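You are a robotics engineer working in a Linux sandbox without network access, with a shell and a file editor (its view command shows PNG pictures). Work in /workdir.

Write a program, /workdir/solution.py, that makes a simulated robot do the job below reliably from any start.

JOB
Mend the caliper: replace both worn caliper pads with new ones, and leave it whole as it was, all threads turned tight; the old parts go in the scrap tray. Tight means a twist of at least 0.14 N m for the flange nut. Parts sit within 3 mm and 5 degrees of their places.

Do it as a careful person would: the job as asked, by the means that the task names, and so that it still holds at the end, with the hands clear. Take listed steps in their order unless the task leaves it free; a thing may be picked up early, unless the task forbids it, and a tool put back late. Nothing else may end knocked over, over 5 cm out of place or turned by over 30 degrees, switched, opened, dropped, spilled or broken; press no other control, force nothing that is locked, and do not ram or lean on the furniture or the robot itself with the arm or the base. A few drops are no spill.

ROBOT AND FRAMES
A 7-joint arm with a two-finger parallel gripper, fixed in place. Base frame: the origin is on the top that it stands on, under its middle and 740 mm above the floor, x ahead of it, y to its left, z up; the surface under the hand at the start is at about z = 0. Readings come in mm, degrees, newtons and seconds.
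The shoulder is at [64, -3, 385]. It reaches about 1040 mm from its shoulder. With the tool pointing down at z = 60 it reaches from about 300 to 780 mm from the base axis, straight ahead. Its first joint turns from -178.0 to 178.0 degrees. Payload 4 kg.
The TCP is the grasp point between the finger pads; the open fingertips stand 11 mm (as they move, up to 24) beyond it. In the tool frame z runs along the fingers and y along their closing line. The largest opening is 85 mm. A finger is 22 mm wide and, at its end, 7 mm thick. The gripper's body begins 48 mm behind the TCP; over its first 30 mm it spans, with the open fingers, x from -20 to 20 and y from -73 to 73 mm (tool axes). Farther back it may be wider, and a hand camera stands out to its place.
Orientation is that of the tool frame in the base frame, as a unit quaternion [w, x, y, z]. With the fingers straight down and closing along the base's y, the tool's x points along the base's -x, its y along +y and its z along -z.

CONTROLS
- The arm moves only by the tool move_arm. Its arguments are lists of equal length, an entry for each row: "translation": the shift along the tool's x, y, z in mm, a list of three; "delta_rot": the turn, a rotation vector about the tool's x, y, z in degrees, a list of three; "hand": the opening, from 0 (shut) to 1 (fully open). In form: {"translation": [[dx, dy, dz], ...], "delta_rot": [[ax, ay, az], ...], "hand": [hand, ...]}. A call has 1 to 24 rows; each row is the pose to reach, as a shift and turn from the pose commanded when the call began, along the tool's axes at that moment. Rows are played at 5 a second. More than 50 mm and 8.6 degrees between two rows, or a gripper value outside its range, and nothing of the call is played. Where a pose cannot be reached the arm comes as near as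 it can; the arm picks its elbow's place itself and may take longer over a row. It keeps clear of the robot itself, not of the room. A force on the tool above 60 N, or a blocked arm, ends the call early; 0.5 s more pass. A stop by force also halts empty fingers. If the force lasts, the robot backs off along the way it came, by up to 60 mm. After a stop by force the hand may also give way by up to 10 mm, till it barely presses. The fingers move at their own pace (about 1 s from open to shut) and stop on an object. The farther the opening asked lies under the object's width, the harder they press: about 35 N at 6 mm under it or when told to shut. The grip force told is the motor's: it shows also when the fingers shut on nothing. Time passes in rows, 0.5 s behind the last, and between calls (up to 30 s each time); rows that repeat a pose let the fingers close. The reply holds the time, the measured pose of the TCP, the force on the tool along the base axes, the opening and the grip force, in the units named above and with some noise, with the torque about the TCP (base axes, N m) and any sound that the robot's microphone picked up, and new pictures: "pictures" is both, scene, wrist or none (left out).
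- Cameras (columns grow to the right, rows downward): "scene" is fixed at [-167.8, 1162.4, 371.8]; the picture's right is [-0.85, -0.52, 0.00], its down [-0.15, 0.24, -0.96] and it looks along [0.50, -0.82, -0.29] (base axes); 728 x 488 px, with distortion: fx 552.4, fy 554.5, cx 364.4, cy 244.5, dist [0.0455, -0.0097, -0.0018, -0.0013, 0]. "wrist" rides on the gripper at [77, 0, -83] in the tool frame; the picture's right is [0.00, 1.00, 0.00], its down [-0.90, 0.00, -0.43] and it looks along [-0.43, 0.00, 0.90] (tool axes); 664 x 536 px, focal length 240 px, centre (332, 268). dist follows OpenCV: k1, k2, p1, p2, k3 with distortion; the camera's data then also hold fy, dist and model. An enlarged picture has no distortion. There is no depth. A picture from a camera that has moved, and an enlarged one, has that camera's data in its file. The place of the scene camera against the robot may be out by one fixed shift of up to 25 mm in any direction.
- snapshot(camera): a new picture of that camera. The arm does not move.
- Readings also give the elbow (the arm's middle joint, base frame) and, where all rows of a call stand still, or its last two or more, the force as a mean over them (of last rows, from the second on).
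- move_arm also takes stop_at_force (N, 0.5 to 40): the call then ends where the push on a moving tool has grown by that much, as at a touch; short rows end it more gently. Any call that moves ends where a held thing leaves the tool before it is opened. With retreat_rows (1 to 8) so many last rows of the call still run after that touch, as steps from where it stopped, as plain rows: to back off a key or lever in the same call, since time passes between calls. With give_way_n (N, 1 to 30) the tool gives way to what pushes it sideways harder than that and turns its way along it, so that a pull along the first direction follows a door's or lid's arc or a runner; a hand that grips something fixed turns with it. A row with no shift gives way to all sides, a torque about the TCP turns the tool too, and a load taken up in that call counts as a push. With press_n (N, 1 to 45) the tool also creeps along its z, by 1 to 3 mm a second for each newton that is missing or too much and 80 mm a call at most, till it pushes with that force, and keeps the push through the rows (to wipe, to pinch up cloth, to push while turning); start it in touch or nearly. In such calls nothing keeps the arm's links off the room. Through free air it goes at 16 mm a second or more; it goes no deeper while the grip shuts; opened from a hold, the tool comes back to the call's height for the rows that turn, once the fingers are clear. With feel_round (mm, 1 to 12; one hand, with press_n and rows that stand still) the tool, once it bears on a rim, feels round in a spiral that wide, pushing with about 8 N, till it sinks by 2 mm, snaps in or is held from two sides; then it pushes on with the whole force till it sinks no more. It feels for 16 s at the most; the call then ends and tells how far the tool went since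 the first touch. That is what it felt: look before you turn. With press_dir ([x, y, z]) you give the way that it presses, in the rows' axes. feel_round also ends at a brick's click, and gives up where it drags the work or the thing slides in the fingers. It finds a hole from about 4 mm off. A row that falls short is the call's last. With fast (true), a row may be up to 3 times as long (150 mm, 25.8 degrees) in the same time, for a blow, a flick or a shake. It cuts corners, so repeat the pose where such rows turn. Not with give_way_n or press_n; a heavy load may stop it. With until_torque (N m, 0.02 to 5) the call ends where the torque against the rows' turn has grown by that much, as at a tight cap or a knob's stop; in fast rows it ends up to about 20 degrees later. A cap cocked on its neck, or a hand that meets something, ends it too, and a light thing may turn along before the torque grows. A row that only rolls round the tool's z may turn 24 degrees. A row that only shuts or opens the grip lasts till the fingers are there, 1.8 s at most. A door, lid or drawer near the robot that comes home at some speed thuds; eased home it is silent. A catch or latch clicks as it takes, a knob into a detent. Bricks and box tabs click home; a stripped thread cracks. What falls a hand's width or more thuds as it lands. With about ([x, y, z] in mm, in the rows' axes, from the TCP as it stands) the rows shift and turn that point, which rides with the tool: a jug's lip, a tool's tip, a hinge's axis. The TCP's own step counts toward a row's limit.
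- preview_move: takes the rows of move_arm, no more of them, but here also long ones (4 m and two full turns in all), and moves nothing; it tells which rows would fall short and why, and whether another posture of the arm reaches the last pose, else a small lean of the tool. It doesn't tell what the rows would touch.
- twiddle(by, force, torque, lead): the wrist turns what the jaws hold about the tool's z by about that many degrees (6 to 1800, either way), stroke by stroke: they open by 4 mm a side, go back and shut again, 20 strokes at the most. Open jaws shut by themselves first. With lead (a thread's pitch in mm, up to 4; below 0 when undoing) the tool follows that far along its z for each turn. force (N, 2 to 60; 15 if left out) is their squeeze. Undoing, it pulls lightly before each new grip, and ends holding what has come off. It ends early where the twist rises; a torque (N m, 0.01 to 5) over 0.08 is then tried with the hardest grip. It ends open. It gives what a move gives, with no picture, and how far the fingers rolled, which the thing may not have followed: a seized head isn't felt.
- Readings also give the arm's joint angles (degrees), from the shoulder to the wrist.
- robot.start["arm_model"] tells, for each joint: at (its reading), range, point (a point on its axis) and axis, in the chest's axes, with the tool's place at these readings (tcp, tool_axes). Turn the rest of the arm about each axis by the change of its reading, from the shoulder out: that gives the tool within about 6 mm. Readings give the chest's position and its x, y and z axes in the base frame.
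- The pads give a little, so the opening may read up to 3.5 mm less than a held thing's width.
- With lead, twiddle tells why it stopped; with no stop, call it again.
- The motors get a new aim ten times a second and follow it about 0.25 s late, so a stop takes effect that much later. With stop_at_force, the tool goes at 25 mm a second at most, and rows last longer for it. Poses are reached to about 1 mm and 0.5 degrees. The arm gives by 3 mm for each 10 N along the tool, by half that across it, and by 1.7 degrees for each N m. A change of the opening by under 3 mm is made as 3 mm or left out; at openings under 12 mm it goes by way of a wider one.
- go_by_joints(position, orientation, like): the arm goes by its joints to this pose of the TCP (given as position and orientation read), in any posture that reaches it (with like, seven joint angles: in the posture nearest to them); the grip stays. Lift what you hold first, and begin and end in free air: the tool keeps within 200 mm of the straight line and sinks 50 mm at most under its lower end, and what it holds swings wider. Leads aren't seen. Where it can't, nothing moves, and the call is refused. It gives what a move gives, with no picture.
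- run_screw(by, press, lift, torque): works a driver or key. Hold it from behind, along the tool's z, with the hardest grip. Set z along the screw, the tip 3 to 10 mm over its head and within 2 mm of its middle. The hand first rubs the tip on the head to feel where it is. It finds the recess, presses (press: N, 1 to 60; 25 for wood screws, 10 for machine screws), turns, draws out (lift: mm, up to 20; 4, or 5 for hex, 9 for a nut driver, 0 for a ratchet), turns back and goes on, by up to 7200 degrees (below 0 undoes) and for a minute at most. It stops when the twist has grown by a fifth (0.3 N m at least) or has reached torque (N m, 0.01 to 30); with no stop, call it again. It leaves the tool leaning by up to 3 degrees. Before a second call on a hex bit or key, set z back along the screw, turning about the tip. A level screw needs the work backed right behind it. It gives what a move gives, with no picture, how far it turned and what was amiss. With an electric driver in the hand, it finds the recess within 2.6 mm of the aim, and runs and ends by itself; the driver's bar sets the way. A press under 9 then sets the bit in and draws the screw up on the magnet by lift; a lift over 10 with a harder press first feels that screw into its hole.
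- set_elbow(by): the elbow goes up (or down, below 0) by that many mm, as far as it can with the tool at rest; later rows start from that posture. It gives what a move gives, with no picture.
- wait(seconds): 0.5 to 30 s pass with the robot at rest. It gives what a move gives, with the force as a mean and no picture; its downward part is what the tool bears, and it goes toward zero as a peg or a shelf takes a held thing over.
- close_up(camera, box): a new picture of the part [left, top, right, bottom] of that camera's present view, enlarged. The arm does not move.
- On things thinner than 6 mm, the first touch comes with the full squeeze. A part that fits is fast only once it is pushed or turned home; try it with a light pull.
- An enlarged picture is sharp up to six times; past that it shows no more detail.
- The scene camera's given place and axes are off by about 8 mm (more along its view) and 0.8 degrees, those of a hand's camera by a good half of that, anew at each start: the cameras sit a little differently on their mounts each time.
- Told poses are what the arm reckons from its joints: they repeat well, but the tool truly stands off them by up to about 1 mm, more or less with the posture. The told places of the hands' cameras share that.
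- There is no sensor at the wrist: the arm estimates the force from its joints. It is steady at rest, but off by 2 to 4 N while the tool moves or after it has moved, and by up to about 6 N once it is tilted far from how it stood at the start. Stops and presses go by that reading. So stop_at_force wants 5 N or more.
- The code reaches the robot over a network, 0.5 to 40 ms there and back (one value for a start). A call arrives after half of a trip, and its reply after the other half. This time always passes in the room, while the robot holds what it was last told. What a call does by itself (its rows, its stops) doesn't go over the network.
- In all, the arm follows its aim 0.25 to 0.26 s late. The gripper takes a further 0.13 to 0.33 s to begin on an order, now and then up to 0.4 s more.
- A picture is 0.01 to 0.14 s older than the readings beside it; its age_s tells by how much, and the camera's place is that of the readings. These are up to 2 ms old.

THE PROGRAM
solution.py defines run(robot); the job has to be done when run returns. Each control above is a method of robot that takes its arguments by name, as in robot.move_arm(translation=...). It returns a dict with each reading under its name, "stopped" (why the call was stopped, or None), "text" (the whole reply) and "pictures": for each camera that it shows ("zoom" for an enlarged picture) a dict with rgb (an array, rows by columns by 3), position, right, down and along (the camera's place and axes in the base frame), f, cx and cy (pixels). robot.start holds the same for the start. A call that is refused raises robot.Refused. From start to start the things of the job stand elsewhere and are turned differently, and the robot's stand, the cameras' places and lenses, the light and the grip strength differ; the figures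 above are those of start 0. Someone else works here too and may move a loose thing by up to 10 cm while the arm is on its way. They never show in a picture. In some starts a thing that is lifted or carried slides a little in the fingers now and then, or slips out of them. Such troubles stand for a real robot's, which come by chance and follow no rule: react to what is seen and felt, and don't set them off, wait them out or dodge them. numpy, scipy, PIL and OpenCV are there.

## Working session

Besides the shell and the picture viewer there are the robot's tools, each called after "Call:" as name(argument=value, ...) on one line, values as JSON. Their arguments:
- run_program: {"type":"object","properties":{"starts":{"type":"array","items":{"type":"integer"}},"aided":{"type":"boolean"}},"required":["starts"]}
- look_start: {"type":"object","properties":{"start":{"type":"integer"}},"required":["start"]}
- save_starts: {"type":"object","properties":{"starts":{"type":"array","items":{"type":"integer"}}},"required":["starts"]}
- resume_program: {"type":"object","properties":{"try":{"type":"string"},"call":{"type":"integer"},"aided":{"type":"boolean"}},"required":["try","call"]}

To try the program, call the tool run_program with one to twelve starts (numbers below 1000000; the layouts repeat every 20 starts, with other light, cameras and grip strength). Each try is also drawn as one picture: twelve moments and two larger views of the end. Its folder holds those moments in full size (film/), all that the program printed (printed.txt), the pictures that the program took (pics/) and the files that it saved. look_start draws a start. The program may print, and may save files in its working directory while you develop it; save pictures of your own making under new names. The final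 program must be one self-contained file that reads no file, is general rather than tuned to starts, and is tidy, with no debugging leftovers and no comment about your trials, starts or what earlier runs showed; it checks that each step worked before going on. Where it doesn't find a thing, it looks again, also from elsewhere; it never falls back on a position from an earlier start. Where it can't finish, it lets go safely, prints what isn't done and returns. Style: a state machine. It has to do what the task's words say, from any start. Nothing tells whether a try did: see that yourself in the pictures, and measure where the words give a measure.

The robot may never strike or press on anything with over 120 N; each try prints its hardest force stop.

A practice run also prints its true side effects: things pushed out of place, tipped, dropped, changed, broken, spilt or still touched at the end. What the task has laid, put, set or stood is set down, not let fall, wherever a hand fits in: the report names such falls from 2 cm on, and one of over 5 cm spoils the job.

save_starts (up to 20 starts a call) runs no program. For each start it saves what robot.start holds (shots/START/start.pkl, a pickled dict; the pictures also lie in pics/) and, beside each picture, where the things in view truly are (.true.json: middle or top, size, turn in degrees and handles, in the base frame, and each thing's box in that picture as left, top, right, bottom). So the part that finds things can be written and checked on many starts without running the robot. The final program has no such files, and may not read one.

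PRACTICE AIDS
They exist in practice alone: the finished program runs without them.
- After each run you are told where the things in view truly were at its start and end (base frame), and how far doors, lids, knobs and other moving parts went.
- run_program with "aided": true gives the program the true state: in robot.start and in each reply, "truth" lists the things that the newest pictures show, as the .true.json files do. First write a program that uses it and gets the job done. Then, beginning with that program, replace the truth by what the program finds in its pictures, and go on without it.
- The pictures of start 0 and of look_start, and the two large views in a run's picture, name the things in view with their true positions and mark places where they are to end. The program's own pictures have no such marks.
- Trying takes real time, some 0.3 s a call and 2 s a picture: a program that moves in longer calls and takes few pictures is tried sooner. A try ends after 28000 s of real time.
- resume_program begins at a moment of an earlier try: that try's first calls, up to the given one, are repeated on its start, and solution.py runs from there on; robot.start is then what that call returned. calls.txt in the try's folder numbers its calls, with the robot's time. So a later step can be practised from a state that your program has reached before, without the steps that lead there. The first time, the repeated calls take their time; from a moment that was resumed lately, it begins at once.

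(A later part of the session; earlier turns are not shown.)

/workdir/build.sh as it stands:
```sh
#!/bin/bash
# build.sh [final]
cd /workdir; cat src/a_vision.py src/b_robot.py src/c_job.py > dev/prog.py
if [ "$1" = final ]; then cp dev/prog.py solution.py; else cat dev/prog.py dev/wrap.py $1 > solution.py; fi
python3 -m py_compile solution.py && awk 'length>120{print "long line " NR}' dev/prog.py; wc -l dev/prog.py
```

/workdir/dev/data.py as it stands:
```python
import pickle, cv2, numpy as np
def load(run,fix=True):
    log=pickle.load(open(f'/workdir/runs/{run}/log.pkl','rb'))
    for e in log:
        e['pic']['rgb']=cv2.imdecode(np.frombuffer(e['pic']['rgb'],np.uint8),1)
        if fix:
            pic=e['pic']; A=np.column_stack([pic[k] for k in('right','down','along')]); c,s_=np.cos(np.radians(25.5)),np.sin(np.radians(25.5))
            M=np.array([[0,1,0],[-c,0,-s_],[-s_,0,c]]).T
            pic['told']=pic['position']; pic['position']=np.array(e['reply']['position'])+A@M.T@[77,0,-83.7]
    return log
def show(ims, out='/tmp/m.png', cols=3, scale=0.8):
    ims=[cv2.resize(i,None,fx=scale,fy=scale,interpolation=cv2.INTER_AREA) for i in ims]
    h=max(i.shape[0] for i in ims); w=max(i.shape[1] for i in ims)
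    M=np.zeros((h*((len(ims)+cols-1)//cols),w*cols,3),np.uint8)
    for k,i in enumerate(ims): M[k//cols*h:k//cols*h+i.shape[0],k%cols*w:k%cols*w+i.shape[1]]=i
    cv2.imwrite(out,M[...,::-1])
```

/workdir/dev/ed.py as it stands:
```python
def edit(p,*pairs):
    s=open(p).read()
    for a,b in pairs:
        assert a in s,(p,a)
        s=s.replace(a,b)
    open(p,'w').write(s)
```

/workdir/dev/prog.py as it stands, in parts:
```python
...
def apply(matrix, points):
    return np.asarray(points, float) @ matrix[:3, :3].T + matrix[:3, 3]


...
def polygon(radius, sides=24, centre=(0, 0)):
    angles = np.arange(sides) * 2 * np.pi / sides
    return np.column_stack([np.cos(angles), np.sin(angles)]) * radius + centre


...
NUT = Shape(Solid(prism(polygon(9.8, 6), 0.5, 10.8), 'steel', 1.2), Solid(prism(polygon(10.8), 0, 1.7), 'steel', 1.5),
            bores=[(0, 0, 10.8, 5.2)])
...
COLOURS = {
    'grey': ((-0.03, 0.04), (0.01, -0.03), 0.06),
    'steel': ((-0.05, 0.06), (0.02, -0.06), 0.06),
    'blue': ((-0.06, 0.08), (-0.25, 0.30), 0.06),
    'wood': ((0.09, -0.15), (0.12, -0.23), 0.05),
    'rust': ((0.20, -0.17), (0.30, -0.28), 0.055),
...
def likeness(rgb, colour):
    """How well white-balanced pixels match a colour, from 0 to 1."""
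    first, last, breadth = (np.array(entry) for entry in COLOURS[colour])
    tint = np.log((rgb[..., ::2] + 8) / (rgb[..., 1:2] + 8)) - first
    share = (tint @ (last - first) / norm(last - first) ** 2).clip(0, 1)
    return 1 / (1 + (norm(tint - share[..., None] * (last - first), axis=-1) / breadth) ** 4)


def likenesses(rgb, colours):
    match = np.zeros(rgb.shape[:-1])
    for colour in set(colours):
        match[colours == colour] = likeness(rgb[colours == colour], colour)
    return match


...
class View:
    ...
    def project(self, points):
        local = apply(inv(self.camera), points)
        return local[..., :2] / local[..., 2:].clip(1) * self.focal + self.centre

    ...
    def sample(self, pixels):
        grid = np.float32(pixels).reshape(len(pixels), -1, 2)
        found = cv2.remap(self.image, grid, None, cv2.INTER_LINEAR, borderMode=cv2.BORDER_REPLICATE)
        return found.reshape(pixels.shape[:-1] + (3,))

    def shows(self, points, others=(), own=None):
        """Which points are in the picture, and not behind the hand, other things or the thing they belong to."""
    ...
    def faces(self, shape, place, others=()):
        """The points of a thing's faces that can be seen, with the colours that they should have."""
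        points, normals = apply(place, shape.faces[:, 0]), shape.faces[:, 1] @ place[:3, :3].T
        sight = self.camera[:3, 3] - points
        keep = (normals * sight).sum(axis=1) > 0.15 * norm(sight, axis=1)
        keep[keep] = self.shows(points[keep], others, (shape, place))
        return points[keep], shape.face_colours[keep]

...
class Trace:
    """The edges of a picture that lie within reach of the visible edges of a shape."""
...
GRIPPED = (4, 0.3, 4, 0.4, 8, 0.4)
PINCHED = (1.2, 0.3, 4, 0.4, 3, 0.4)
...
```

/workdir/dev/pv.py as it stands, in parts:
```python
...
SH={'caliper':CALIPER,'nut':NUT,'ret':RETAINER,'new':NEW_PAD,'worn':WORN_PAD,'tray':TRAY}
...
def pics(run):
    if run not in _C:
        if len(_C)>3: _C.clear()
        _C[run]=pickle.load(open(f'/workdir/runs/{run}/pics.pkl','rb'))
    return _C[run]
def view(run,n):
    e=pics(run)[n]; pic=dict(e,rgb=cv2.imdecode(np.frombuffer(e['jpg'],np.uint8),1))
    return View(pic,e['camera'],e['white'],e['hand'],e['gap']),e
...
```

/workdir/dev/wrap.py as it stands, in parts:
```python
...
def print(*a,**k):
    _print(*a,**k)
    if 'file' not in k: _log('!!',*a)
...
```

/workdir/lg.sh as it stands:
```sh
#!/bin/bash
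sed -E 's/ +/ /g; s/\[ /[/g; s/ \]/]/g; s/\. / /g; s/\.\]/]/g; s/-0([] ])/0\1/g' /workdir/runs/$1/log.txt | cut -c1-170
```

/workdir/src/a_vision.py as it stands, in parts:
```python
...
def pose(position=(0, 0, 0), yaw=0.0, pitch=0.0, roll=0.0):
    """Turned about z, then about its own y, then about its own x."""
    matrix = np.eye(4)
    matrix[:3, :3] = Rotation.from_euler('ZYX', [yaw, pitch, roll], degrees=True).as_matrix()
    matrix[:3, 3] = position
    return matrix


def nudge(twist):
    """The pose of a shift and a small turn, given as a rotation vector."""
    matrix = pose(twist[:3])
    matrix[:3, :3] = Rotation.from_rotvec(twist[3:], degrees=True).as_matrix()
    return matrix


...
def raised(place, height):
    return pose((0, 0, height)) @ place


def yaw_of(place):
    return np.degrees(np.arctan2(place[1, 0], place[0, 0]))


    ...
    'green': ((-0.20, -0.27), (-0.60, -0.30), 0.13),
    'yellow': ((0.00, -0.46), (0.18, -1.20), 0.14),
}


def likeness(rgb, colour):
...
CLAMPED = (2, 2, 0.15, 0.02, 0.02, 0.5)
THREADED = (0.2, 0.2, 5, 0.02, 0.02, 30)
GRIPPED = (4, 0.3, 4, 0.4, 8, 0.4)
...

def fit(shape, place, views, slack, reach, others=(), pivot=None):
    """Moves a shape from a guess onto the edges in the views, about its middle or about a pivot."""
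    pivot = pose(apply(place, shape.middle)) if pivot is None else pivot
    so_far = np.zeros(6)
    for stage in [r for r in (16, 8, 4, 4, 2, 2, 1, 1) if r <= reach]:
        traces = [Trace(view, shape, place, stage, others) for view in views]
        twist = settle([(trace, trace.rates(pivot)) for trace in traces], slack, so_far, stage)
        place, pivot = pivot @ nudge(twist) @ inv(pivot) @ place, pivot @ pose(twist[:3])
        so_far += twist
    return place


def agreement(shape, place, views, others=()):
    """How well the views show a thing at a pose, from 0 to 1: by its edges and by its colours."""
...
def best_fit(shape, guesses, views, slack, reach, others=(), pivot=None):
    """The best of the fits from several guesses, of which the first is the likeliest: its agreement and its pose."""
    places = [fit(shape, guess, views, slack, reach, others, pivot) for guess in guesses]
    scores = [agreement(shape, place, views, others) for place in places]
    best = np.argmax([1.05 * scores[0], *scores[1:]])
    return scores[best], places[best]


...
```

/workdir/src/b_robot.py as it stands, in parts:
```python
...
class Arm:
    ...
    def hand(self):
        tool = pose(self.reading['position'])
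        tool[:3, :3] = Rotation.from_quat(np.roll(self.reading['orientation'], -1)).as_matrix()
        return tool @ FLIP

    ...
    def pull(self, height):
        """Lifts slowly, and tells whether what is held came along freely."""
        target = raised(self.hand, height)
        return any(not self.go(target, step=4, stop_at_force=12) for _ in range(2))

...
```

```bash
cd /workdir/dev; cat > m1.py <<'E'
import pickle,json,numpy as np,cv2
from data import show
ims=[]
for s in range(20,60):
    st=pickle.load(open(f'../shots/{s}/start.pkl','rb'))
    t=json.load(open(f'../shots/{s}/pics/000_wrist.true.json'))
    if s==20: print(str(t)[:900])
    im=st['pictures']['wrist']['rgb'][:380].copy(); cv2.putText(im,str(s),(5,30),0,1,(255,0,0),2); ims.append(im)
    T=t if isinstance(t,list) else t['things']
    c=[x for x in T if x['name']=='brake caliper']
    print(s,st['position'],c[0].get('centre',c[0].get('middle')) if c else None)
show(ims,cols=6,scale=.45)
E
python3 m1.py
```

```text
{'time_s': 0.0, 'things': [{'name': 'pad retainer', 'centre': [275.0, 480.0, 92.0], 'size': [166.0, 26.0, 14.0], 'yaw': -90.0, 'tilt': 0, 'foot_top_z': [85.0, 99.0], 'box': [537, 56, 664, 85]}, {'name': 'new caliper pad', 'centre': [235.0, 250.0, 45.0], 'size': [110.0, 16.0, 66.0], 'yaw': -90.0, 'tilt': 0, 'foot_top_z': [12.0, 78.0], 'box': [362, 23, 454, 61]}, {'name': 'new caliper pad', 'centre': [310.0, 250.0, 45.0], 'size': [110.0, 16.0, 66.0], 'yaw': -90.0, 'tilt': 0, 'foot_top_z': [12.0, 78.0], 'box': [360, 101, 443, 122]}, {'name': 'flange nut', 'centre': [275.0, 550.0, 104.0], 'size': [22.0, 22.0, 11.0], 'yaw': -90.0, 'tilt': 0, 'foot_top_z': [99.0, 110.0]}, {'name': 'flange nut', 'centre': [275.0, 410.0, 104.0], 'size': [22.0, 22.0, 11.0], 'yaw': -90.0, 'tilt': 0, 'foot_top_z':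 [99.0, 110.0], 'box': [545, 54, 573, 80]}, {'name': 'worn caliper pad', 'centre': [256.0, 480.0, 73.0]
20 [435.1, 149.4, 370.5] None
21 [486.0, 243.1, 370.2] [275.0, 430.0, 63.0]
22 [158.7, 473.6, 331.4] [275.0, 430.0, 63.0]
23 [46.4, 457.3, 315.0] [225.0, 480.0, 63.0]
24 [310.6, 446.1, 306.7] [225.0, 530.0, 63.0]
25 [-67.9, 454.8, 338.0] None
26 [215.8, 436.0, 364.0] [225.0, 480.0, 63.0]
27 [242.3, 390.8, 334.6] [275.0, 480.0, 63.0]
28 [31.8, 517.1, 318.8] [275.0, 530.0, 63.0]
29 [134.9, 400.5, 379.0] [275.0, 480.0, 63.0]
30 [-69.9, 454.7, 398.6] None
31 [428.5, 273.6, 378.1] [275.0, 480.0, 63.0]
32 [-148.5, 434.9, 347.6] None
33 [273.9, 369.2, 374.0] [225.0, 430.0, 63.0]
34 [418.9, 280.0, 405.0] [275.0, 480.0, 63.0]
35 [435.0, 239.3, 309.5] [275.0, 480.0, 63.0]
36 [304.0, 450.9, 295.0] [275.0, 480.0, 63.0]
37 [239.6, 401.7, 330.4] [225.0, 430.0, 63.0]
38 [420.3, 179.8, 306.9] [275.0, 480.0, 63.0]
39 [336.0, 388.2, 355.6] [275.0, 480.0, 63.0]
40 [350.1, 265.2, 351.3] [275.0, 480.0, 63.0]
41 [16.2, 459.5, 326.9] [275.0, 430.0, 63.0]
42 [434.8, 150.1, 388.9] None
43 [223.9, 401.5, 357.4] [225.0, 480.0, 63.0]
44 [-139.0, 438.0, 340.5] None
45 [162.3, 430.4, 358.1] [275.0, 430.0, 63.0]
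46 [67.6, 501.0, 303.4] [225.0, 480.0, 63.0]
47 [522.7, 138.3, 340.8] None
48 [484.0, 248.1, 351.3] None
49 [140.7, 476.8, 369.4] [275.0, 480.0, 63.0]
50 [48.0, 430.0, 301.0] [225.0, 530.0, 63.0]
51 [105.5, 447.5, 317.9] [275.0, 480.0, 63.0]
52 [-13.0, 459.8, 386.8] [225.0, 530.0, 63.0]
53 [161.1, 477.6, 346.5] [225.0, 430.0, 63.0]
54 [105.9, 492.5, 345.7] [275.0, 480.0, 63.0]
55 [72.5, 454.1, 361.3] [275.0, 480.0, 63.0]
56 [136.8, 483.4, 309.2] [275.0, 480.0, 63.0]
57 [108.4, 447.0, 338.0] [225.0, 430.0, 63.0]
58 [14.4, 423.0, 394.2] [275.0, 480.0, 63.0]
59 [-93.3, 450.2, 378.6] None
```

View /tmp/m.png

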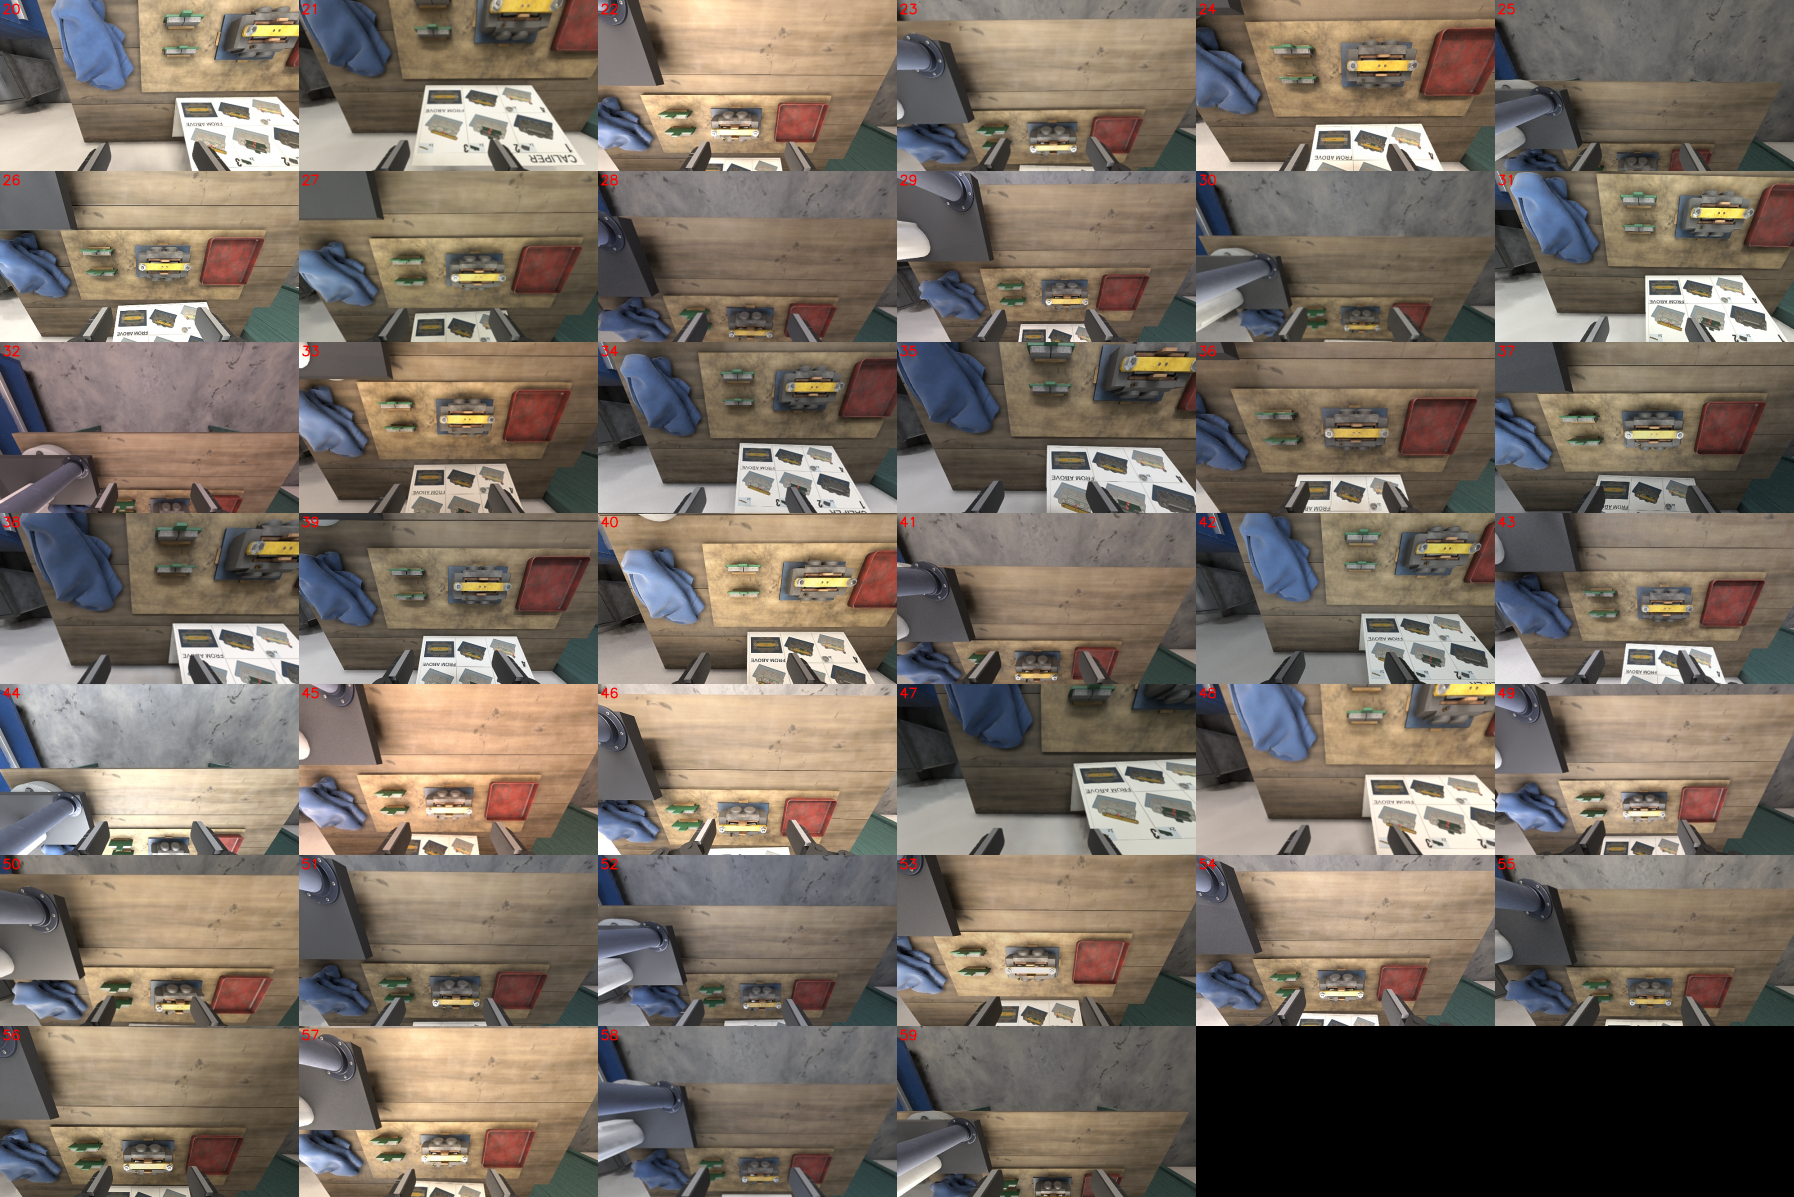

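```bash
cd /workdir/dev; cat > c1.py <<'E'
import glob,os
from pv import *
TN={'caliper':'brake caliper','nut':'flange nut','ret':'pad retainer','new':'new caliper pad','worn':'worn caliper pad','tray':'scrap tray'}
def err(e,name,p):
    m=apply(p,SH[name].middle); t=[t for t in e['truth'] if t['name']==TN[name]]
    if not t: return None
    t=min(t,key=lambda t:norm(t['centre']-m)); return m-t['centre']
if __name__=='__main__':
    D={}
    for r in sorted(glob.glob('../runs/014_*')):
        run=os.path.basename(r)
        for n,e in enumerate(pics(run)):
            for name,p,s,others,g,sl in e.get('fits',[]):
                d=err(e,name,p)
                if d is None or norm(d)>2.2 or n<8: continue
                v,_=view(run,n); pts,cols=v.faces(SH[name],p,[(SH[a],b) for a,b in others])
                if not len(pts): continue
                rgb=v.sample(v.project(pts))
                for c in set(cols):
                    x=rgb[cols==c]; x=x[np.random.permutation(len(x))[:120]]; D.setdefault(c,[]).append(x)
    pickle.dump({c:np.vstack(x) for c,x in D.items()},open('/tmp/cols.pkl','wb'))
E
python3 c1.py; cat > c2.py <<'E'
from pv import *
D=pickle.load(open('/tmp/cols.pkl','rb')); ims=[]
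for c in ('yellow','rust','green','steel','red'):
    x=D[c]; t=np.log((x[:,::2]+8)/(x[:,1:2]+8))
    a=np.full((400,400,3),40,np.uint8); b=a.copy()
    P=lambda u:(int(200+u[0]*200),int(100-u[1]*200))
    cv2.line(a,(200,0),(200,400),(90,90,90));cv2.line(a,(0,100),(400,100),(90,90,90))
    f,l,br=COLOURS[c]; cv2.line(a,P(f),P(l),(0,0,120),int(br*400))
    for u,k in zip(t,x):
        col=tuple(int(min(255,z*1.2+20)) for z in k)
        cv2.circle(a,P(u),1,col,-1); cv2.circle(b,(int(k.max()*1.4),int(390-norm(u)*300)),1,col,-1)
    cv2.putText(a,f'{c} {likeness(x,c).mean():.2f}',(5,390),0,.7,(255,255,255),1); ims.append(np.vstack([a,b]))
show(ims,cols=5,scale=.9)
E
python3 c2.py
```

```text
(no output)
```

View /tmp/m.png

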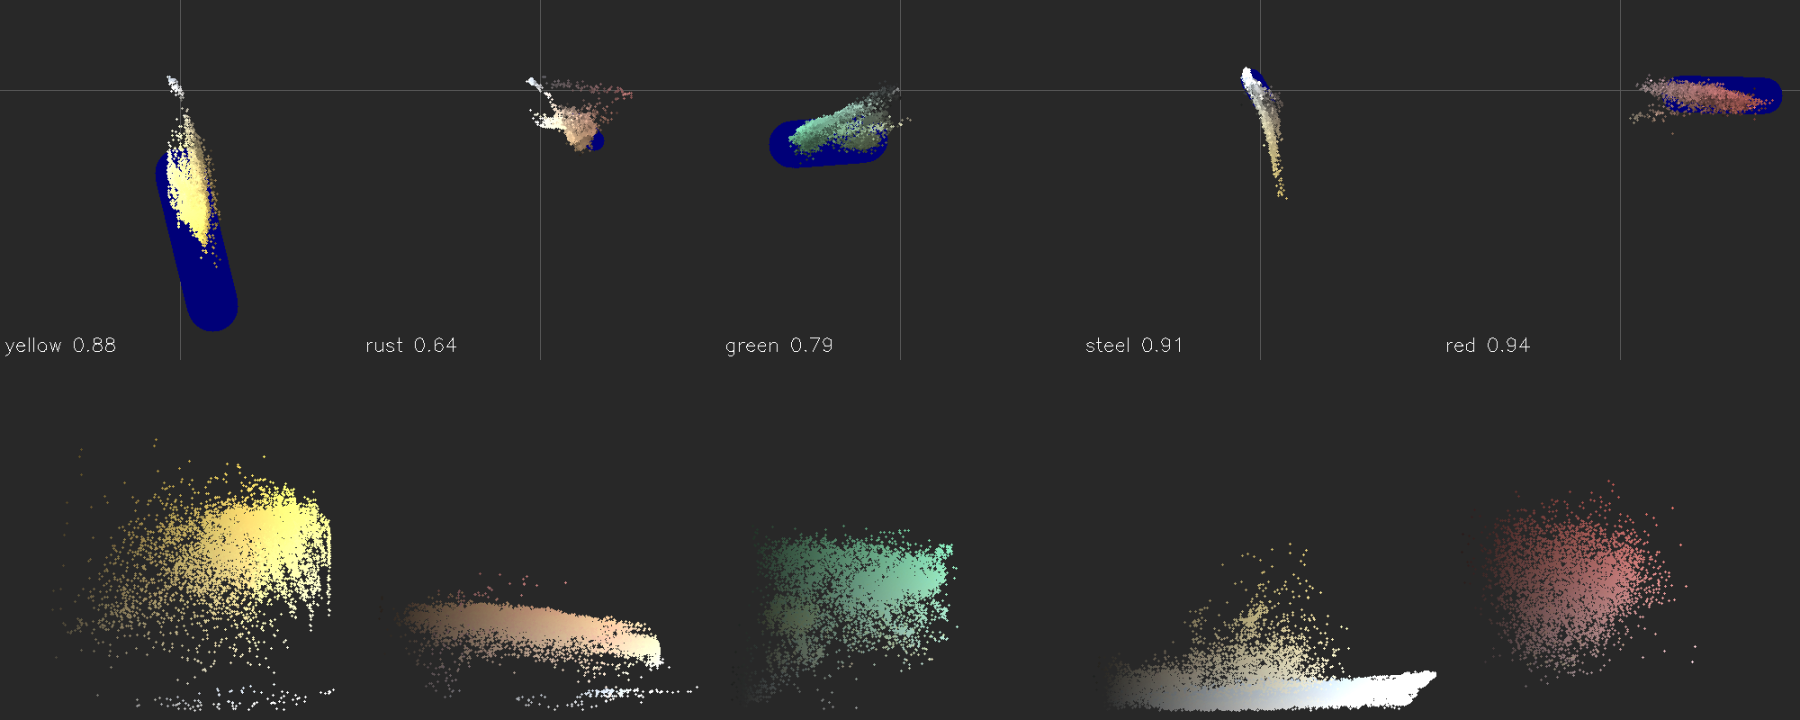

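```bash
cd /workdir; ./lg.sh 014_start17 | sed -n '30,52p'; echo ...; ./lg.sh 014_start14 | grep -B8 -A10 -m1 '!!'; echo ...; ./lg.sh 014_start15 | grep -B6 -A14 -m2 '!!' | head -60; grep -h SOUND runs/014*/log.txt | cut -c1-200| head
```

```text
144 fit nut pic 24 0.72 [0.2 -69.8 97.7 -0.1 0 0] err [-0.3 -0.8 1.5] tilt 0
147 lower short 0.7 lateral [0 0] hand [0.2 -69.8 125.3 119.8 -0.1 -0.1] F [-0.5, 0.6, 0.0]
165 fit nut pic 25 0.72 [0.2 -69.8 97.9 -0.6 0 0] err [-0.2 -0.8 1.7] tilt 0
165 == PARK_NUT
169 fit nut pic 26 0.48 [0.1 -69.7 96.5 -0.5 0 0] err [-0.4 -0.7 0.4] tilt 0
174 lower short 0.1 lateral [-0.4 0.5] hand [-0.3 -69.2 123.5 -120.7 0.2 0] F [-2.1, -0.9, 0.1]
175 fingers 0 16.8 22.5
179 fit nut pic 27 0.58 in hand [0.6 0 -27.2 120 0.7 -1.1] err [-1.2 -1.1 -0.7] tilt 0
183 lower short 0.2 lateral [0.6 0.3] hand [112.5 -99.7 27.5 -120.4 1.5 0.1] F [-1.3, 0.0, 1.2]
184 fingers 30.0 30.4 0.2
187 fit nut pic 28 0.73 [112.8 -99.8 0 0.4 0 0] err [-0.7 -1.6 -1.2] tilt 0
187 == UNDO_NUT
192 fit nut pic 29 0.45 [0.2 70.1 88.9 0.3 0 0] err [-0.6 -0.9 1.7] tilt 0
196 lower short 0.4 lateral [0.3 0] hand [0.5 70.1 116.2 120.5 0.4 -0.1] F [-0.9, 0.7, -1.1]
274 fit nut pic 30 0.54 [0.3 70.2 97.8 -0.2 0 0] err [-0.5 -0.8 1.6] tilt 0
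274 == PARK_NUT
278 fit nut pic 31 0.71 [0.3 70.2 96.5 -0.3 0 0] err [-0.5 -0.8 0.3] tilt 0
282 lower short -0.0 lateral [-0.6 0.3] hand [-0.3 70.5 123.3 -120.4 0.1 -0.4] F [-1.0, 0.6, 0.9]
284 fingers 0 16.8 22.8
286 !! PARK_NUT: the flange nut is stuck
286 == RECOVER
287 fingers 28.8 29.3 0.0
289 fit nut pic 32 0.70 [0.3 70.2 96.7 -0.1 0 0] err [-0.5 -0.8 0.5] tilt 0
...
30 == UNDO_NUT
38 fit nut pic 18 0.72 [0 -70 86.7 -0.2 0 0] err [0.6 -0.1 0] tilt 0
41 lower short 0.5 lateral [-1 -0.1] hand [-1 -70.2 114 119.7 0 -0.4] F [3.3, 0.9, 2.0]
136 fit nut pic 19 0.71 [0.2 -69.9 96.4 0.5 0 0] err [0.8 0.1 0.7] tilt 0
136 == PARK_NUT
140 fit nut pic 20 0.50 [0.2 -69.9 96.8 0 0 0] err [0.8 0.1 1.1] tilt 0
145 lower short 0.1 lateral [-0.5 -0.8] hand [-0.3 -70.7 123.7 -120.1 -0.4 0] F [0.4, 0.9, 0.9]
146 fingers 0 17.2 34.2
147 !! PARK_NUT: stopped in row 5: the held thing left the tool; the commanded pose is now the measured one
147 == RECOVER
149 fingers 20 19.9 0.1
151 fit nut pic 21 0.58 [0.3 -69.9 96.5 0.6 0 0] err [0.9 0 0.9] tilt 0
151 == UNDO_NUT
155 fit nut pic 22 0.72 [0.3 -69.9 96.2 0.5 0 0] err [0.9 0 0.6] tilt 0
159 lower short 0.2 lateral [0 0.1] hand [0.3 -69.9 123.3 120.7 -0.1 -0.4] F [1.3, -0.4, 0.8]
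177 fit nut pic 23 0.72 [0.5 -69.8 97.2 0.3 0 0] err [1.1 -0.8 1.5] tilt 0
177 == PARK_NUT
181 fit nut pic 24 0.53 [0.4 -69.8 96.3 0.2 0 0] err [1 -0.8 0.6] tilt 0
186 lower short 0.6 lateral [0.7 -0.3] hand [1.1 -70.1 123.7 -120.1 -0.3 0] F [0.0, 0.4, 0.1]
...
277 fingers 30.0 30.0 0.1
279 fit nut pic 26 0.76 [112.6 -149.2 0 -0.1 0 0] err [-0.9 -0.2 -1] tilt 0
279 == PARK_RETAINER
283 fit ret pic 27 0.73 [-0.1 -1.6 78.1 0 0 0] err [-0.5 -1.5 -1.3] tilt 0
287 lower short -0.3 lateral [-0.1 -0.3] hand [-0.3 27.1 101.9 -89.9 0 0.3] F [1.1, -0.6, 0.7]
289 fingers 0 25.5 40.1
289 !! PARK_RETAINER: the fingers missed the pad retainer
289 == RECOVER
290 fingers 37.5 37.6 0.0
292 fit ret pic 28 0.73 [0.2 -0.5 78.4 0 0 -0.2] err [-0.2 -0.4 -1] tilt 0
292 == PARK_RETAINER
293 fit ret pic 29 0.73 [-0.2 -1.5 78 0 0 -0.1] err [-0.6 -1.4 -1.4] tilt 0
298 lower short 0.3 lateral [0.3 0.6] hand [0.1 28.1 102.3 -90.4 0 0.3] F [0.6, 0.2, -0.6]
299 fingers 0 23.6 40.4
306 fit ret pic 30 0.50 in hand [28.8 0.8 -25.4 90.5 0 0.2] err [0.2 -0.6 -2] tilt 2
309 lower short -0.9 lateral [0.3 -0.2] hand [119.8 49.7 30.4 -90.3 -0.2 0] F [0.4, -0.2, -0.6]
310 fingers 35.0 35.7 0.0
313 fit ret pic 31 0.65 [120.6 22.2 6 0.1 0 0] err [-0.7 0.2 -0.4] tilt 0
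313 == SCRAP_PAD
316 fit tray pic 32 0.64 [-0.2 249.5 0 180 0 0] err [-0.3 -0.4 -0.4] tilt 0
321 fit worn pic 33 0.38 [-19.6 0 27.9 -0.1 0 0] err [0.5 0.1 -0.5] tilt 0
--
434 lower short -0.1 lateral [0 0.1] hand [20.4 -0.3 100.7 -90 -0.4 -0.1] F [0.7, 1.2, -3.0]
435 fingers 18.0 17.9 0.0
437 fit new pic 47 0.61 [20.2 0.1 27.7 179.9 -0.1 0] err [-0.6 0.2 -0.7] tilt 0
437 == FIT_RETAINER
439 fit ret pic 48 0.65 [120.5 22.1 6 0.1 0 0] err [-0.9 0.1 -0.4] tilt 0
445 lower short 7.6 lateral [4 0.2] hand [124.4 51.3 37.7 -89.9 0 0.2] F [0.3, -0.2, 0.8]
445 !! FIT_RETAINER: the fingers met something above the pad retainer
445 == RECOVER
447 fingers 47.0 46.7 0.1
449 fit ret pic 49 0.01 [125.7 24.4 6 -4.9 0 0] err [-19.6 -54.6 -0.4] tilt 0 <<<<
452 fit ret pic 50 0.00 [124.3 18.9 6 4.3 0 0] err [-21 -60.1 -0.4] tilt 0 <<<<
452 fit ret pic 52 0.35 [146.3 60.9 6 4.8 0 0] err [1 -18.2 -0.4] tilt 0 <<<<
452 fit ret pic 53 0.10 [245 -177.7 13 -98 90 -97.1] err [100.5 -256.8 5.6] tilt 0 <<<<
452 == FIT_RETAINER
455 fit ret pic 54 0.34 [146.2 60.5 6 4.8 0 0] err [0.9 -18.5 -0.4] tilt 0 <<<<
459 lower short 0.0 lateral [-0.1 0.3] hand [143.7 89.7 30.1 -85.2 0.1 0.2] F [0.1, 0.7, 0.6]
461 fingers 0 25.5 40.7
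461 !! FIT_RETAINER: the fingers missed the pad retainer
461 == RECOVER
462 fingers 37.5 37.6 0.0
464 fit ret pic 55 0.34 [146.3 61 6 4.8 0 0] err [1 -18 -0.4] tilt 0 <<<<
```

```bash
cd /workdir/dev; python3 - <<'E'
from ed import edit
edit('../src/a_vision.py',
('''    """The same with a colour for each row of pixels. Glare may be of any colour."""
    match = np.zeros(rgb.shape[:-1])
    for colour in set(colours):
        match[colours == colour] = likeness(rgb[colours == colour], colour)
    return np.maximum(match, np.clip((rgb.max(axis=-1) - 230) / 25, 0, 0.8))
''','''    """The same with a colour for each row of pixels. Shiny things also pass where glare has bleached them."""
    match = np.zeros(rgb.shape[:-1])
    for colour in set(colours):
        pixels = rgb[colours == colour]
        glare = np.clip((pixels.max(axis=-1) - 230) / 25, 0, 0.8) * (colour in SHINY)
        match[colours == colour] = np.maximum(likeness(pixels, colour), glare)
    return match
'''),
('''    'yellow': ((0.00, -0.46), (0.18, -1.20), 0.14),
}
''','''    'yellow': ((0.00, -0.46), (0.18, -1.20), 0.14),
}
SHINY = ('rust', 'yellow')
'''),
('''    pivot = pose(apply(place, shape.middle)) if pivot is None else pivot
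    so_far = np.zeros(6)
''','''    pivot, so_far = upright(shape, place) if pivot is None else pivot, np.zeros(6)
'''),
('''def fit(shape, place''','''def upright(shape, place):
    """A level frame in the middle of a thing, with y along it."""
    return pose(apply(place, shape.middle), yaw_of(place @ pose(yaw=90)) - 90)


def fit(shape, place'''),
('''    """The best of the fits from several guesses, of which the first is the likeliest: its agreement and its pose."""
    places = [fit(shape, guess, views, slack, reach, others, pivot) for guess in guesses]
    scores = [agreement(shape, place, views, others) for place in places]
    best = np.argmax([1.05 * scores[0], *scores[1:]])
    return scores[best], places[best]
''','''    """Fits from each guess, then hops on from the best while that gives a better one: its agreement and its pose."""
    strides = np.diag([2 * reach] * 3 + list(slack[3:]))[np.array(slack) >= 3]
    score, best = 0.0, guesses[0]
    for _ in range(6):
        places = [fit(shape, guess, views, slack, reach, others, pivot) for guess in guesses]
        scores = [agreement(shape, place, views, others) for place in places]
        if max(scores) <= 1.05 * score:
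            break
        score, best = max(scores), places[np.argmax(scores)]
        frame = upright(shape, best) if pivot is None else pivot
        guesses = [frame @ nudge(way * stride) @ inv(frame) @ best for stride in strides for way in (-1, 1)]
    return score, best
'''),
("THREADED = (0.2, 0.2, 5, 0.02, 0.02, 30)","THREADED = (0.2, 0.2, 5, 0.02, 0.02, 20)"),
)
edit('reg.py',("            s2,p2=best_fit(","            R=reach; reach={'nut':2,'worn':4,'new':4,'ret':8,'tray':8}[name] if R==8 else min(R,8) if name=='nut' and R==16 else 2 if name=='nut' else R\n            if held: g=[raised(g[0],-d) for d in (0,5,10)]\n            s2,p2=best_fit("),("'S' if reach==16","'S' if R==16"))
E
cd ..; ./build.sh; cd dev; time python3 reg.py 014 2>/dev/null | head -90
```

```text
1202 dev/prog.py
new old 47 good 46 score p0,5,50 [0.37 0.39 0.65] err 0.85 bad>SURE 1
new new 47 good 46 score p0,5,50 [0.37 0.39 0.65] err 0.85 bad>SURE 1
newH old 61 good 20 score p0,5,50 [0.53 0.53 0.61] err 0.98 bad>SURE 1
newH new 61 good 34 score p0,5,50 [0.53 0.54 0.58] err 1.55 bad>SURE 27
newS old 37 good 36 score p0,5,50 [0.4  0.43 0.54] err 1.1 bad>SURE 0
newS new 37 good 36 score p0,5,50 [0.4  0.43 0.54] err 1.11 bad>SURE 0
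nut old 285 good 224 score p0,5,50 [0.44 0.48 0.65] err 1.02 bad>SURE 60
nut new 285 good 278 score p0,5,50 [0.46 0.5  0.65] err 0.97 bad>SURE 1
nutH old 41 good 41 score p0,5,50 [0.5  0.52 0.62] err 0.98 bad>SURE 0
nutH new 41 good 39 score p0,5,50 [0.51 0.52 0.62] err 1.17 bad>SURE 2
ret old 64 good 51 score p0,5,50 [0.62 0.63 0.71] err 0.99 bad>SURE 11
ret new 64 good 64 score p0,5,50 [0.28 0.59 0.7 ] err 0.94 bad>SURE 0
retH old 21 good 21 score p0,5,50 [0.5  0.56 0.64] err 1.27 bad>SURE 0
retH new 21 good 21 score p0,5,50 [0.5  0.57 0.64] err 1.35 bad>SURE 0
retS old 2 good 0 score p0,5,50  err nan bad>SURE 1
retS new 2 good 1 score p0,5,50 [0.57 0.57 0.57] err 0.69 bad>SURE 0
tray old 29 good 29 score p0,5,50 [0.58 0.59 0.63] err 0.93 bad>SURE 0
tray new 29 good 29 score p0,5,50 [0.58 0.59 0.63] err 0.93 bad>SURE 0
trayS old 12 good 12 score p0,5,50 [0.46 0.46 0.48] err 1.16 bad>SURE 0
trayS new 12 good 12 score p0,5,50 [0.46 0.46 0.49] err 1.16 bad>SURE 0
worn old 82 good 80 score p0,5,50 [0.13 0.19 0.44] err 1.1 bad>SURE 2
worn new 82 good 80 score p0,5,50 [0.25 0.27 0.51] err 1.08 bad>SURE 2
wornH old 22 good 20 score p0,5,50 [0.33 0.37 0.44] err 1.06 bad>SURE 2
wornH new 22 good 20 score p0,5,50 [0.32 0.37 0.44] err 1.05 bad>SURE 2
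014_start12 87 nut [0.69 2.72 0.69 2.7 ]
014_start13 44 newH [0.19 7.32 0.57 2.8 ]
014_start13 48 newH [0.19 7.54 0.58 2.61]
014_start13 52 newH [0.21 3.64 0.63 3.74]
014_start13 58 newH [0.19 6.74 0.58 2.87]
014_start13 60 newH [0.19 6.79 0.57 2.87]
014_start13 66 newH [0.19 6.51 0.57 2.56]
014_start13 68 newH [0.19 7.51 0.61 3.48]
014_start13 72 newH [0.19 7.36 0.57 2.88]
014_start13 74 newH [0.19 7.67 0.55 2.57]
014_start13 76 newH [0.19 7.07 0.59 3.19]
014_start13 80 newH [0.2  6.33 0.59 3.07]
014_start13 82 newH [0.2  6.83 0.6  3.13]
014_start13 84 newH [0.21 6.98 0.6  3.35]
014_start13 86 newH [0.19 6.51 0.58 2.88]
014_start13 88 newH [0.2  6.5  0.56 2.69]
014_start13 94 newH [0.2  6.93 0.59 2.66]
014_start13 100 newH [0.2  6.64 0.57 2.52]
014_start13 102 newH [0.19 7.05 0.57 2.52]
014_start13 104 newH [0.2  7.   0.59 3.47]
014_start13 106 newH [0.19 7.02 0.6  2.87]
014_start13 110 newH [0.19 7.17 0.57 2.97]
014_start13 112 newH [0.18 7.83 0.57 2.71]
014_start13 114 newH [0.19 7.58 0.59 2.55]
014_start13 116 newH [0.2  7.52 0.58 3.74]
014_start13 118 newH [0.19 7.54 0.56 2.93]
014_start13 120 newH [0.2  7.08 0.58 3.88]
014_start14 37 wornH [0.45 3.06 0.45 3.06]
014_start14 38 worn [0.54 2.51 0.54 2.51]
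014_start14 41 wornH [0.5  2.92 0.5  2.92]
014_start14 42 worn [0.55 3.14 0.55 3.14]
014_start15 49 ret [ 0.01 58.03  0.28  0.85]
014_start17 42 worn [0.2  1.32 0.28 1.3 ]
014_start17 50 worn [0.19 1.22 0.26 1.18]
014_start17 54 worn [0.19 1.22 0.28 1.19]
014_start17 60 worn [0.2  1.52 0.27 1.46]
014_start17 62 worn [0.19 1.18 0.25 1.14]
014_start17 74 worn [0.2  1.32 0.25 1.3 ]
014_start17 76 worn [0.2  1.18 0.26 1.14]
014_start17 78 worn [0.2  1.49 0.27 1.44]
014_start2 20 nutH [0.63 2.13 0.63 2.9 ]
014_start2 25 nutH [0.68 2.08 0.68 2.9 ]
014_start2 39 newH [0.58 2.71 0.58 2.74]
014_start2 41 new [0.43 2.96 0.43 3.82]
real	1m44.911s
user	3m15.169s
sys	0m0.871s
```

```bash
cd /workdir/dev; cat > t9.py <<'E'
from c1 import *
ims=[]
for run,n in [('014_start17',42),('014_start17',50),('014_start13',52),('014_start13',44),('014_start2',20),('014_start2',41),('014_start14',37),('014_start14',42)]:
    v,e=view(run,n); name,p,s,others,g,sl=e['fits'][0]; oth=[(SH[a],b) for a,b in others]
    held=sl in (GRIPPED,PINCHED)
    if held: g=[raised(g[0],-d) for d in (0,5,10)]
    s2,p2=best_fit(SH[name],g,[v],sl,2 if name=='nut' else 4,oth,v.hand@pose((0,0,-15)) if held else None)
    tr=Trace(v,SH[name],p2,1,oth); w=tr.pull(np.zeros(len(tr.points)),.5)[1]; pts,cols=v.faces(SH[name],p2,oth); m=likenesses(v.sample(v.project(pts)),cols)
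    print(run,n,name,round(s2,2),'edges',len(w),w.mean().round(2),'faces',len(m),m.mean().round(2),'err',err(e,name,p2),err(e,name,p),six(p2))
    im=np.uint8(v.image).copy()
    for q,k in zip(v.project(tr.points),w): cv2.circle(im,tuple(np.int32(q)),2,(255-255*k,255*k,0),-1)
    for q,k in zip(v.project(pts),m): cv2.circle(im,tuple(np.int32(q)),1,(255-255*k,0,255*k),-1)
    ims.append(im)
show(ims,cols=4,scale=.7)
E
python3 t9.py
```

```text
014_start17 42 worn 0.28 edges 184 0.52 faces 154 0.54 err [ 1.   -0.73  0.37] [ 1.04 -0.73  0.36] [205.5 429.3  40.4   0.1  -0.    0. ]
014_start17 50 worn 0.26 edges 184 0.48 faces 155 0.53 err [ 0.85 -0.75  0.31] [ 0.94 -0.73  0.25] [205.2 429.2  40.3   0.1   0.3   0. ]
014_start13 52 new 0.63 edges 329 0.66 faces 725 0.95 err [ 0.7  -0.15 -3.67] [ 0.98 -0.1   3.5 ] [ 242.8  430.7  101.  -179.9   -4.1    0.3]
014_start13 44 new 0.57 edges 341 0.6 faces 725 0.94 err [ 0.64  0.08 -2.73] [0.87 0.   7.27] [ 249.4  430.3  101.5 -180.     2.3   -0.3]
014_start2 20 nut 0.63 edges 91 0.69 faces 116 0.91 err [-0.49 -1.62 -2.36] [-0.25 -1.22 -1.73] [385.4 328.3  39.2  -0.3   0.6  -1.2]
014_start2 41 new 0.43 edges 158 0.5 faces 240 0.86 err [-2.16 -0.93 -3.02] [ 0.72 -0.99 -2.69] [293.3 430.   37.  179.9  -0.1   0. ]
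014_start14 37 worn 0.45 edges 252 0.65 faces 637 0.69 err [ 2.93 -0.86 -0.15] [ 2.93 -0.87 -0.16] [277.1 799.7  48.3 -89.9  65.1   0.4]
014_start14 42 worn 0.55 edges 315 0.66 faces 581 0.84 err [ 3.14 -0.13 -0.08] [ 3.14 -0.13 -0.08] [277.5 731.9  18.4  94.  -90.   -4.6]
```

View /tmp/m.png

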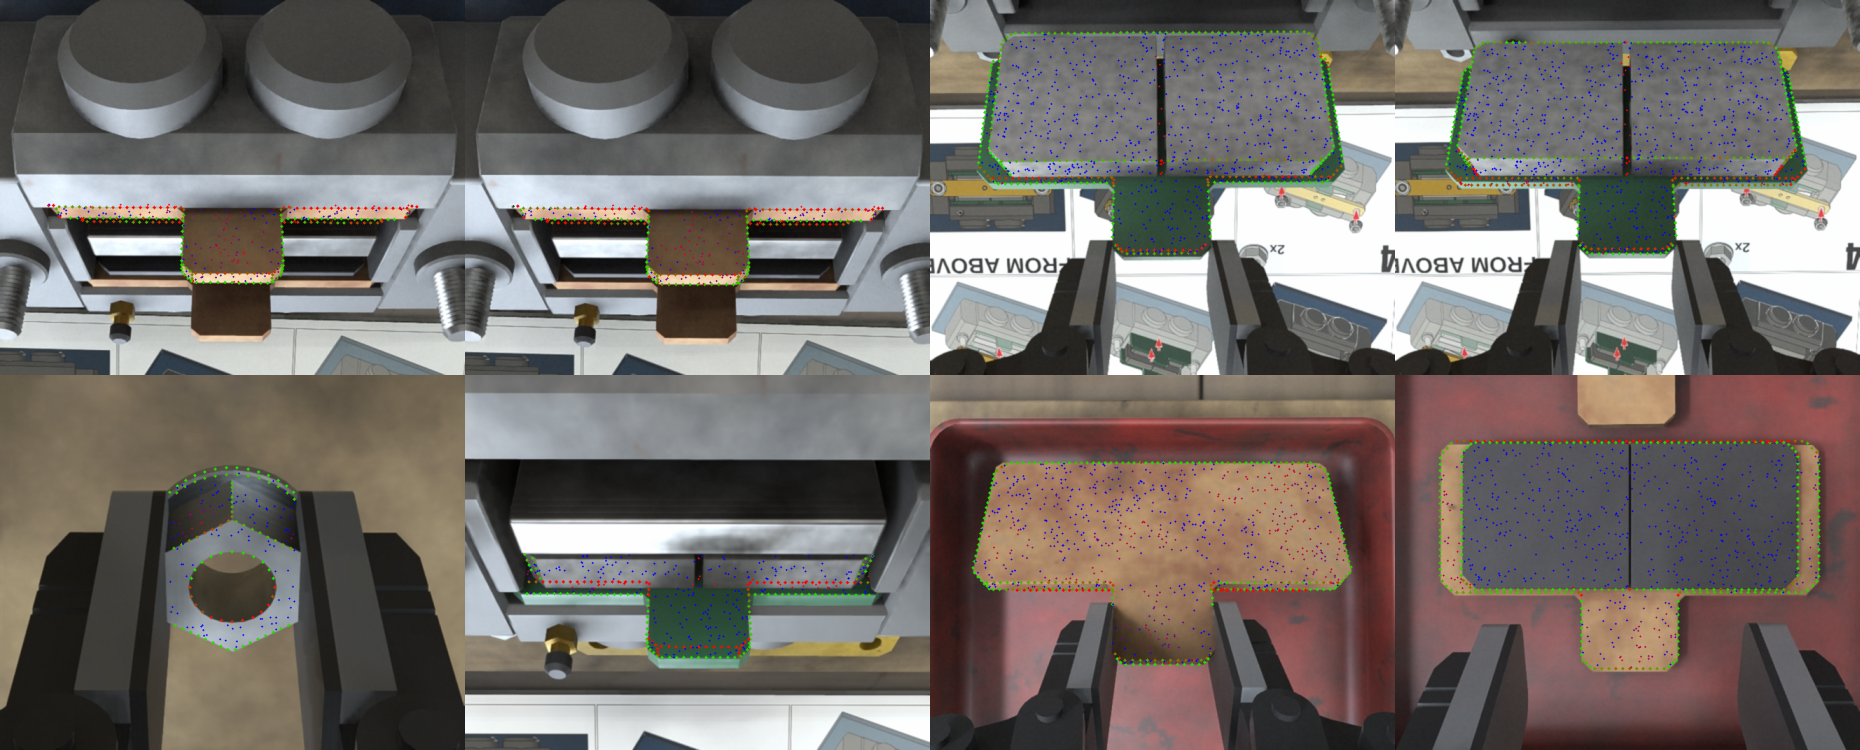

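```bash
cd /workdir/dev; cat > c3.py <<'E'
from c1 import *
tint=lambda x:np.log((x[:,::2]+8)/(x[:,1:2]+8))
W=[];Rr=[]
for r in sorted(glob.glob('../runs/014_*')):
    run=os.path.basename(r); A={'dark':[],'mid':[],'bright':[],'wood':[],'gtop':[]}
    for n,e in enumerate(pics(run)):
        for name,p,s,others,g,sl in e.get('fits',[]):
            d=err(e,name,p)
            if d is None or norm(d)>2.2 or n<10: continue
            v,_=view(run,n); oth=[(SH[a],b) for a,b in others]
            if name=='worn':
                pts,cols=v.faces(SH[name],p,oth); x=v.sample(v.project(pts[cols=='rust'])); m=x.max(1)
                A['dark'].append(x[m<100]);A['mid'].append(x[(m>=100)&(m<200)]);A['bright'].append(x[m>=200]); Rr.append(x)
            if name=='new':
                pts=apply(p,[(0,y,44) for y in (-45,-35,-25,25,35,45)]+[(0,y,66) for y in(-8,0,8)]); pts=pts[v.shows(pts,oth)]
                if len(pts): A['gtop'].append(v.sample(v.project(pts)))
            if name=='nut' and abs(p[2,3]-12)<3:
                pts=apply(p,np.c_[polygon(18,40),np.zeros(40)]); pts=pts[v.shows(pts,[(NUT,p)])]; A['wood'].append(v.sample(v.project(pts))); W.append(A['wood'][-1])
    print(run[9:],*[f"{k} {np.median(tint(np.vstack(a)),axis=0)}±{np.std(tint(np.vstack(a)),axis=0).mean():.2f}" for k,a in A.items() if a and len(np.vstack(a))])
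pickle.dump((np.vstack(Rr),np.vstack(W)),open('/tmp/rw.pkl','wb'))
E
python3 c3.py
```

```text
10 dark [ 0.25 -0.25]±0.05 mid [ 0.23 -0.26]±0.03 wood [ 0.09 -0.18]±0.01 gtop [-0.4  -0.17]±0.08
11 dark [ 0.23 -0.27]±0.05 mid [ 0.23 -0.25]±0.04 bright [ 0.19 -0.23]±0.02 wood [ 0.09 -0.17]±0.01 gtop [-0.4  -0.18]±0.08
12 dark [ 0.21 -0.18]±0.08 mid [ 0.2  -0.23]±0.04 bright [ 0.17 -0.22]±0.03 wood [ 0.06 -0.13]±0.01 gtop [-0.5 -0.2]±0.08
13 dark [ 0.23 -0.24]±0.05 mid [ 0.23 -0.25]±0.03 bright [ 0.19 -0.26]±0.02 wood [ 0.1  -0.18]±0.01 gtop [-0.43 -0.2 ]±0.09
14 dark [ 0.21 -0.2 ]±0.04 mid [ 0.22 -0.24]±0.03 wood [ 0.1  -0.18]±0.01 gtop [-0.44 -0.2 ]±0.08
15 dark [ 0.23 -0.25]±0.05 mid [ 0.23 -0.25]±0.04 bright [ 0.19 -0.26]±0.01 wood [ 0.09 -0.19]±0.01 gtop [-0.39 -0.17]±0.08
16 dark [ 0.21 -0.2 ]±0.05 mid [ 0.22 -0.23]±0.03 bright [ 0.19 -0.24]±0.02 wood [ 0.09 -0.16]±0.01 gtop [-0.42 -0.2 ]±0.08
17 dark [ 0.22 -0.27]±0.03 mid [ 0.2  -0.24]±0.08 bright [ 0.16 -0.18]±0.06 wood [ 0.1 -0.2]±0.01 gtop [-0.51 -0.21]±0.04
2 dark [ 0.22 -0.23]±0.06 mid [ 0.23 -0.26]±0.04 bright [ 0.16 -0.2 ]±0.03 wood [ 0.1  -0.18]±0.01 gtop [-0.46 -0.2 ]±0.09
4 dark [ 0.22 -0.25]±0.05 mid [ 0.21 -0.26]±0.04 bright [ 0.17 -0.26]±0.01 wood [ 0.07 -0.17]±0.01 gtop [-0.46 -0.19]±0.08
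8 dark [ 0.23 -0.22]±0.06 mid [ 0.22 -0.25]±0.03 bright [ 0.19 -0.26]±0.01 wood [ 0.09 -0.17]±0.01 gtop [-0.44 -0.21]±0.08
9 dark [ 0.24 -0.24]±0.06 mid [ 0.24 -0.25]±0.03 bright [ 0.2  -0.27]±0.02 wood [ 0.1  -0.18]±0.01 gtop [-0.41 -0.2 ]±0.08
```

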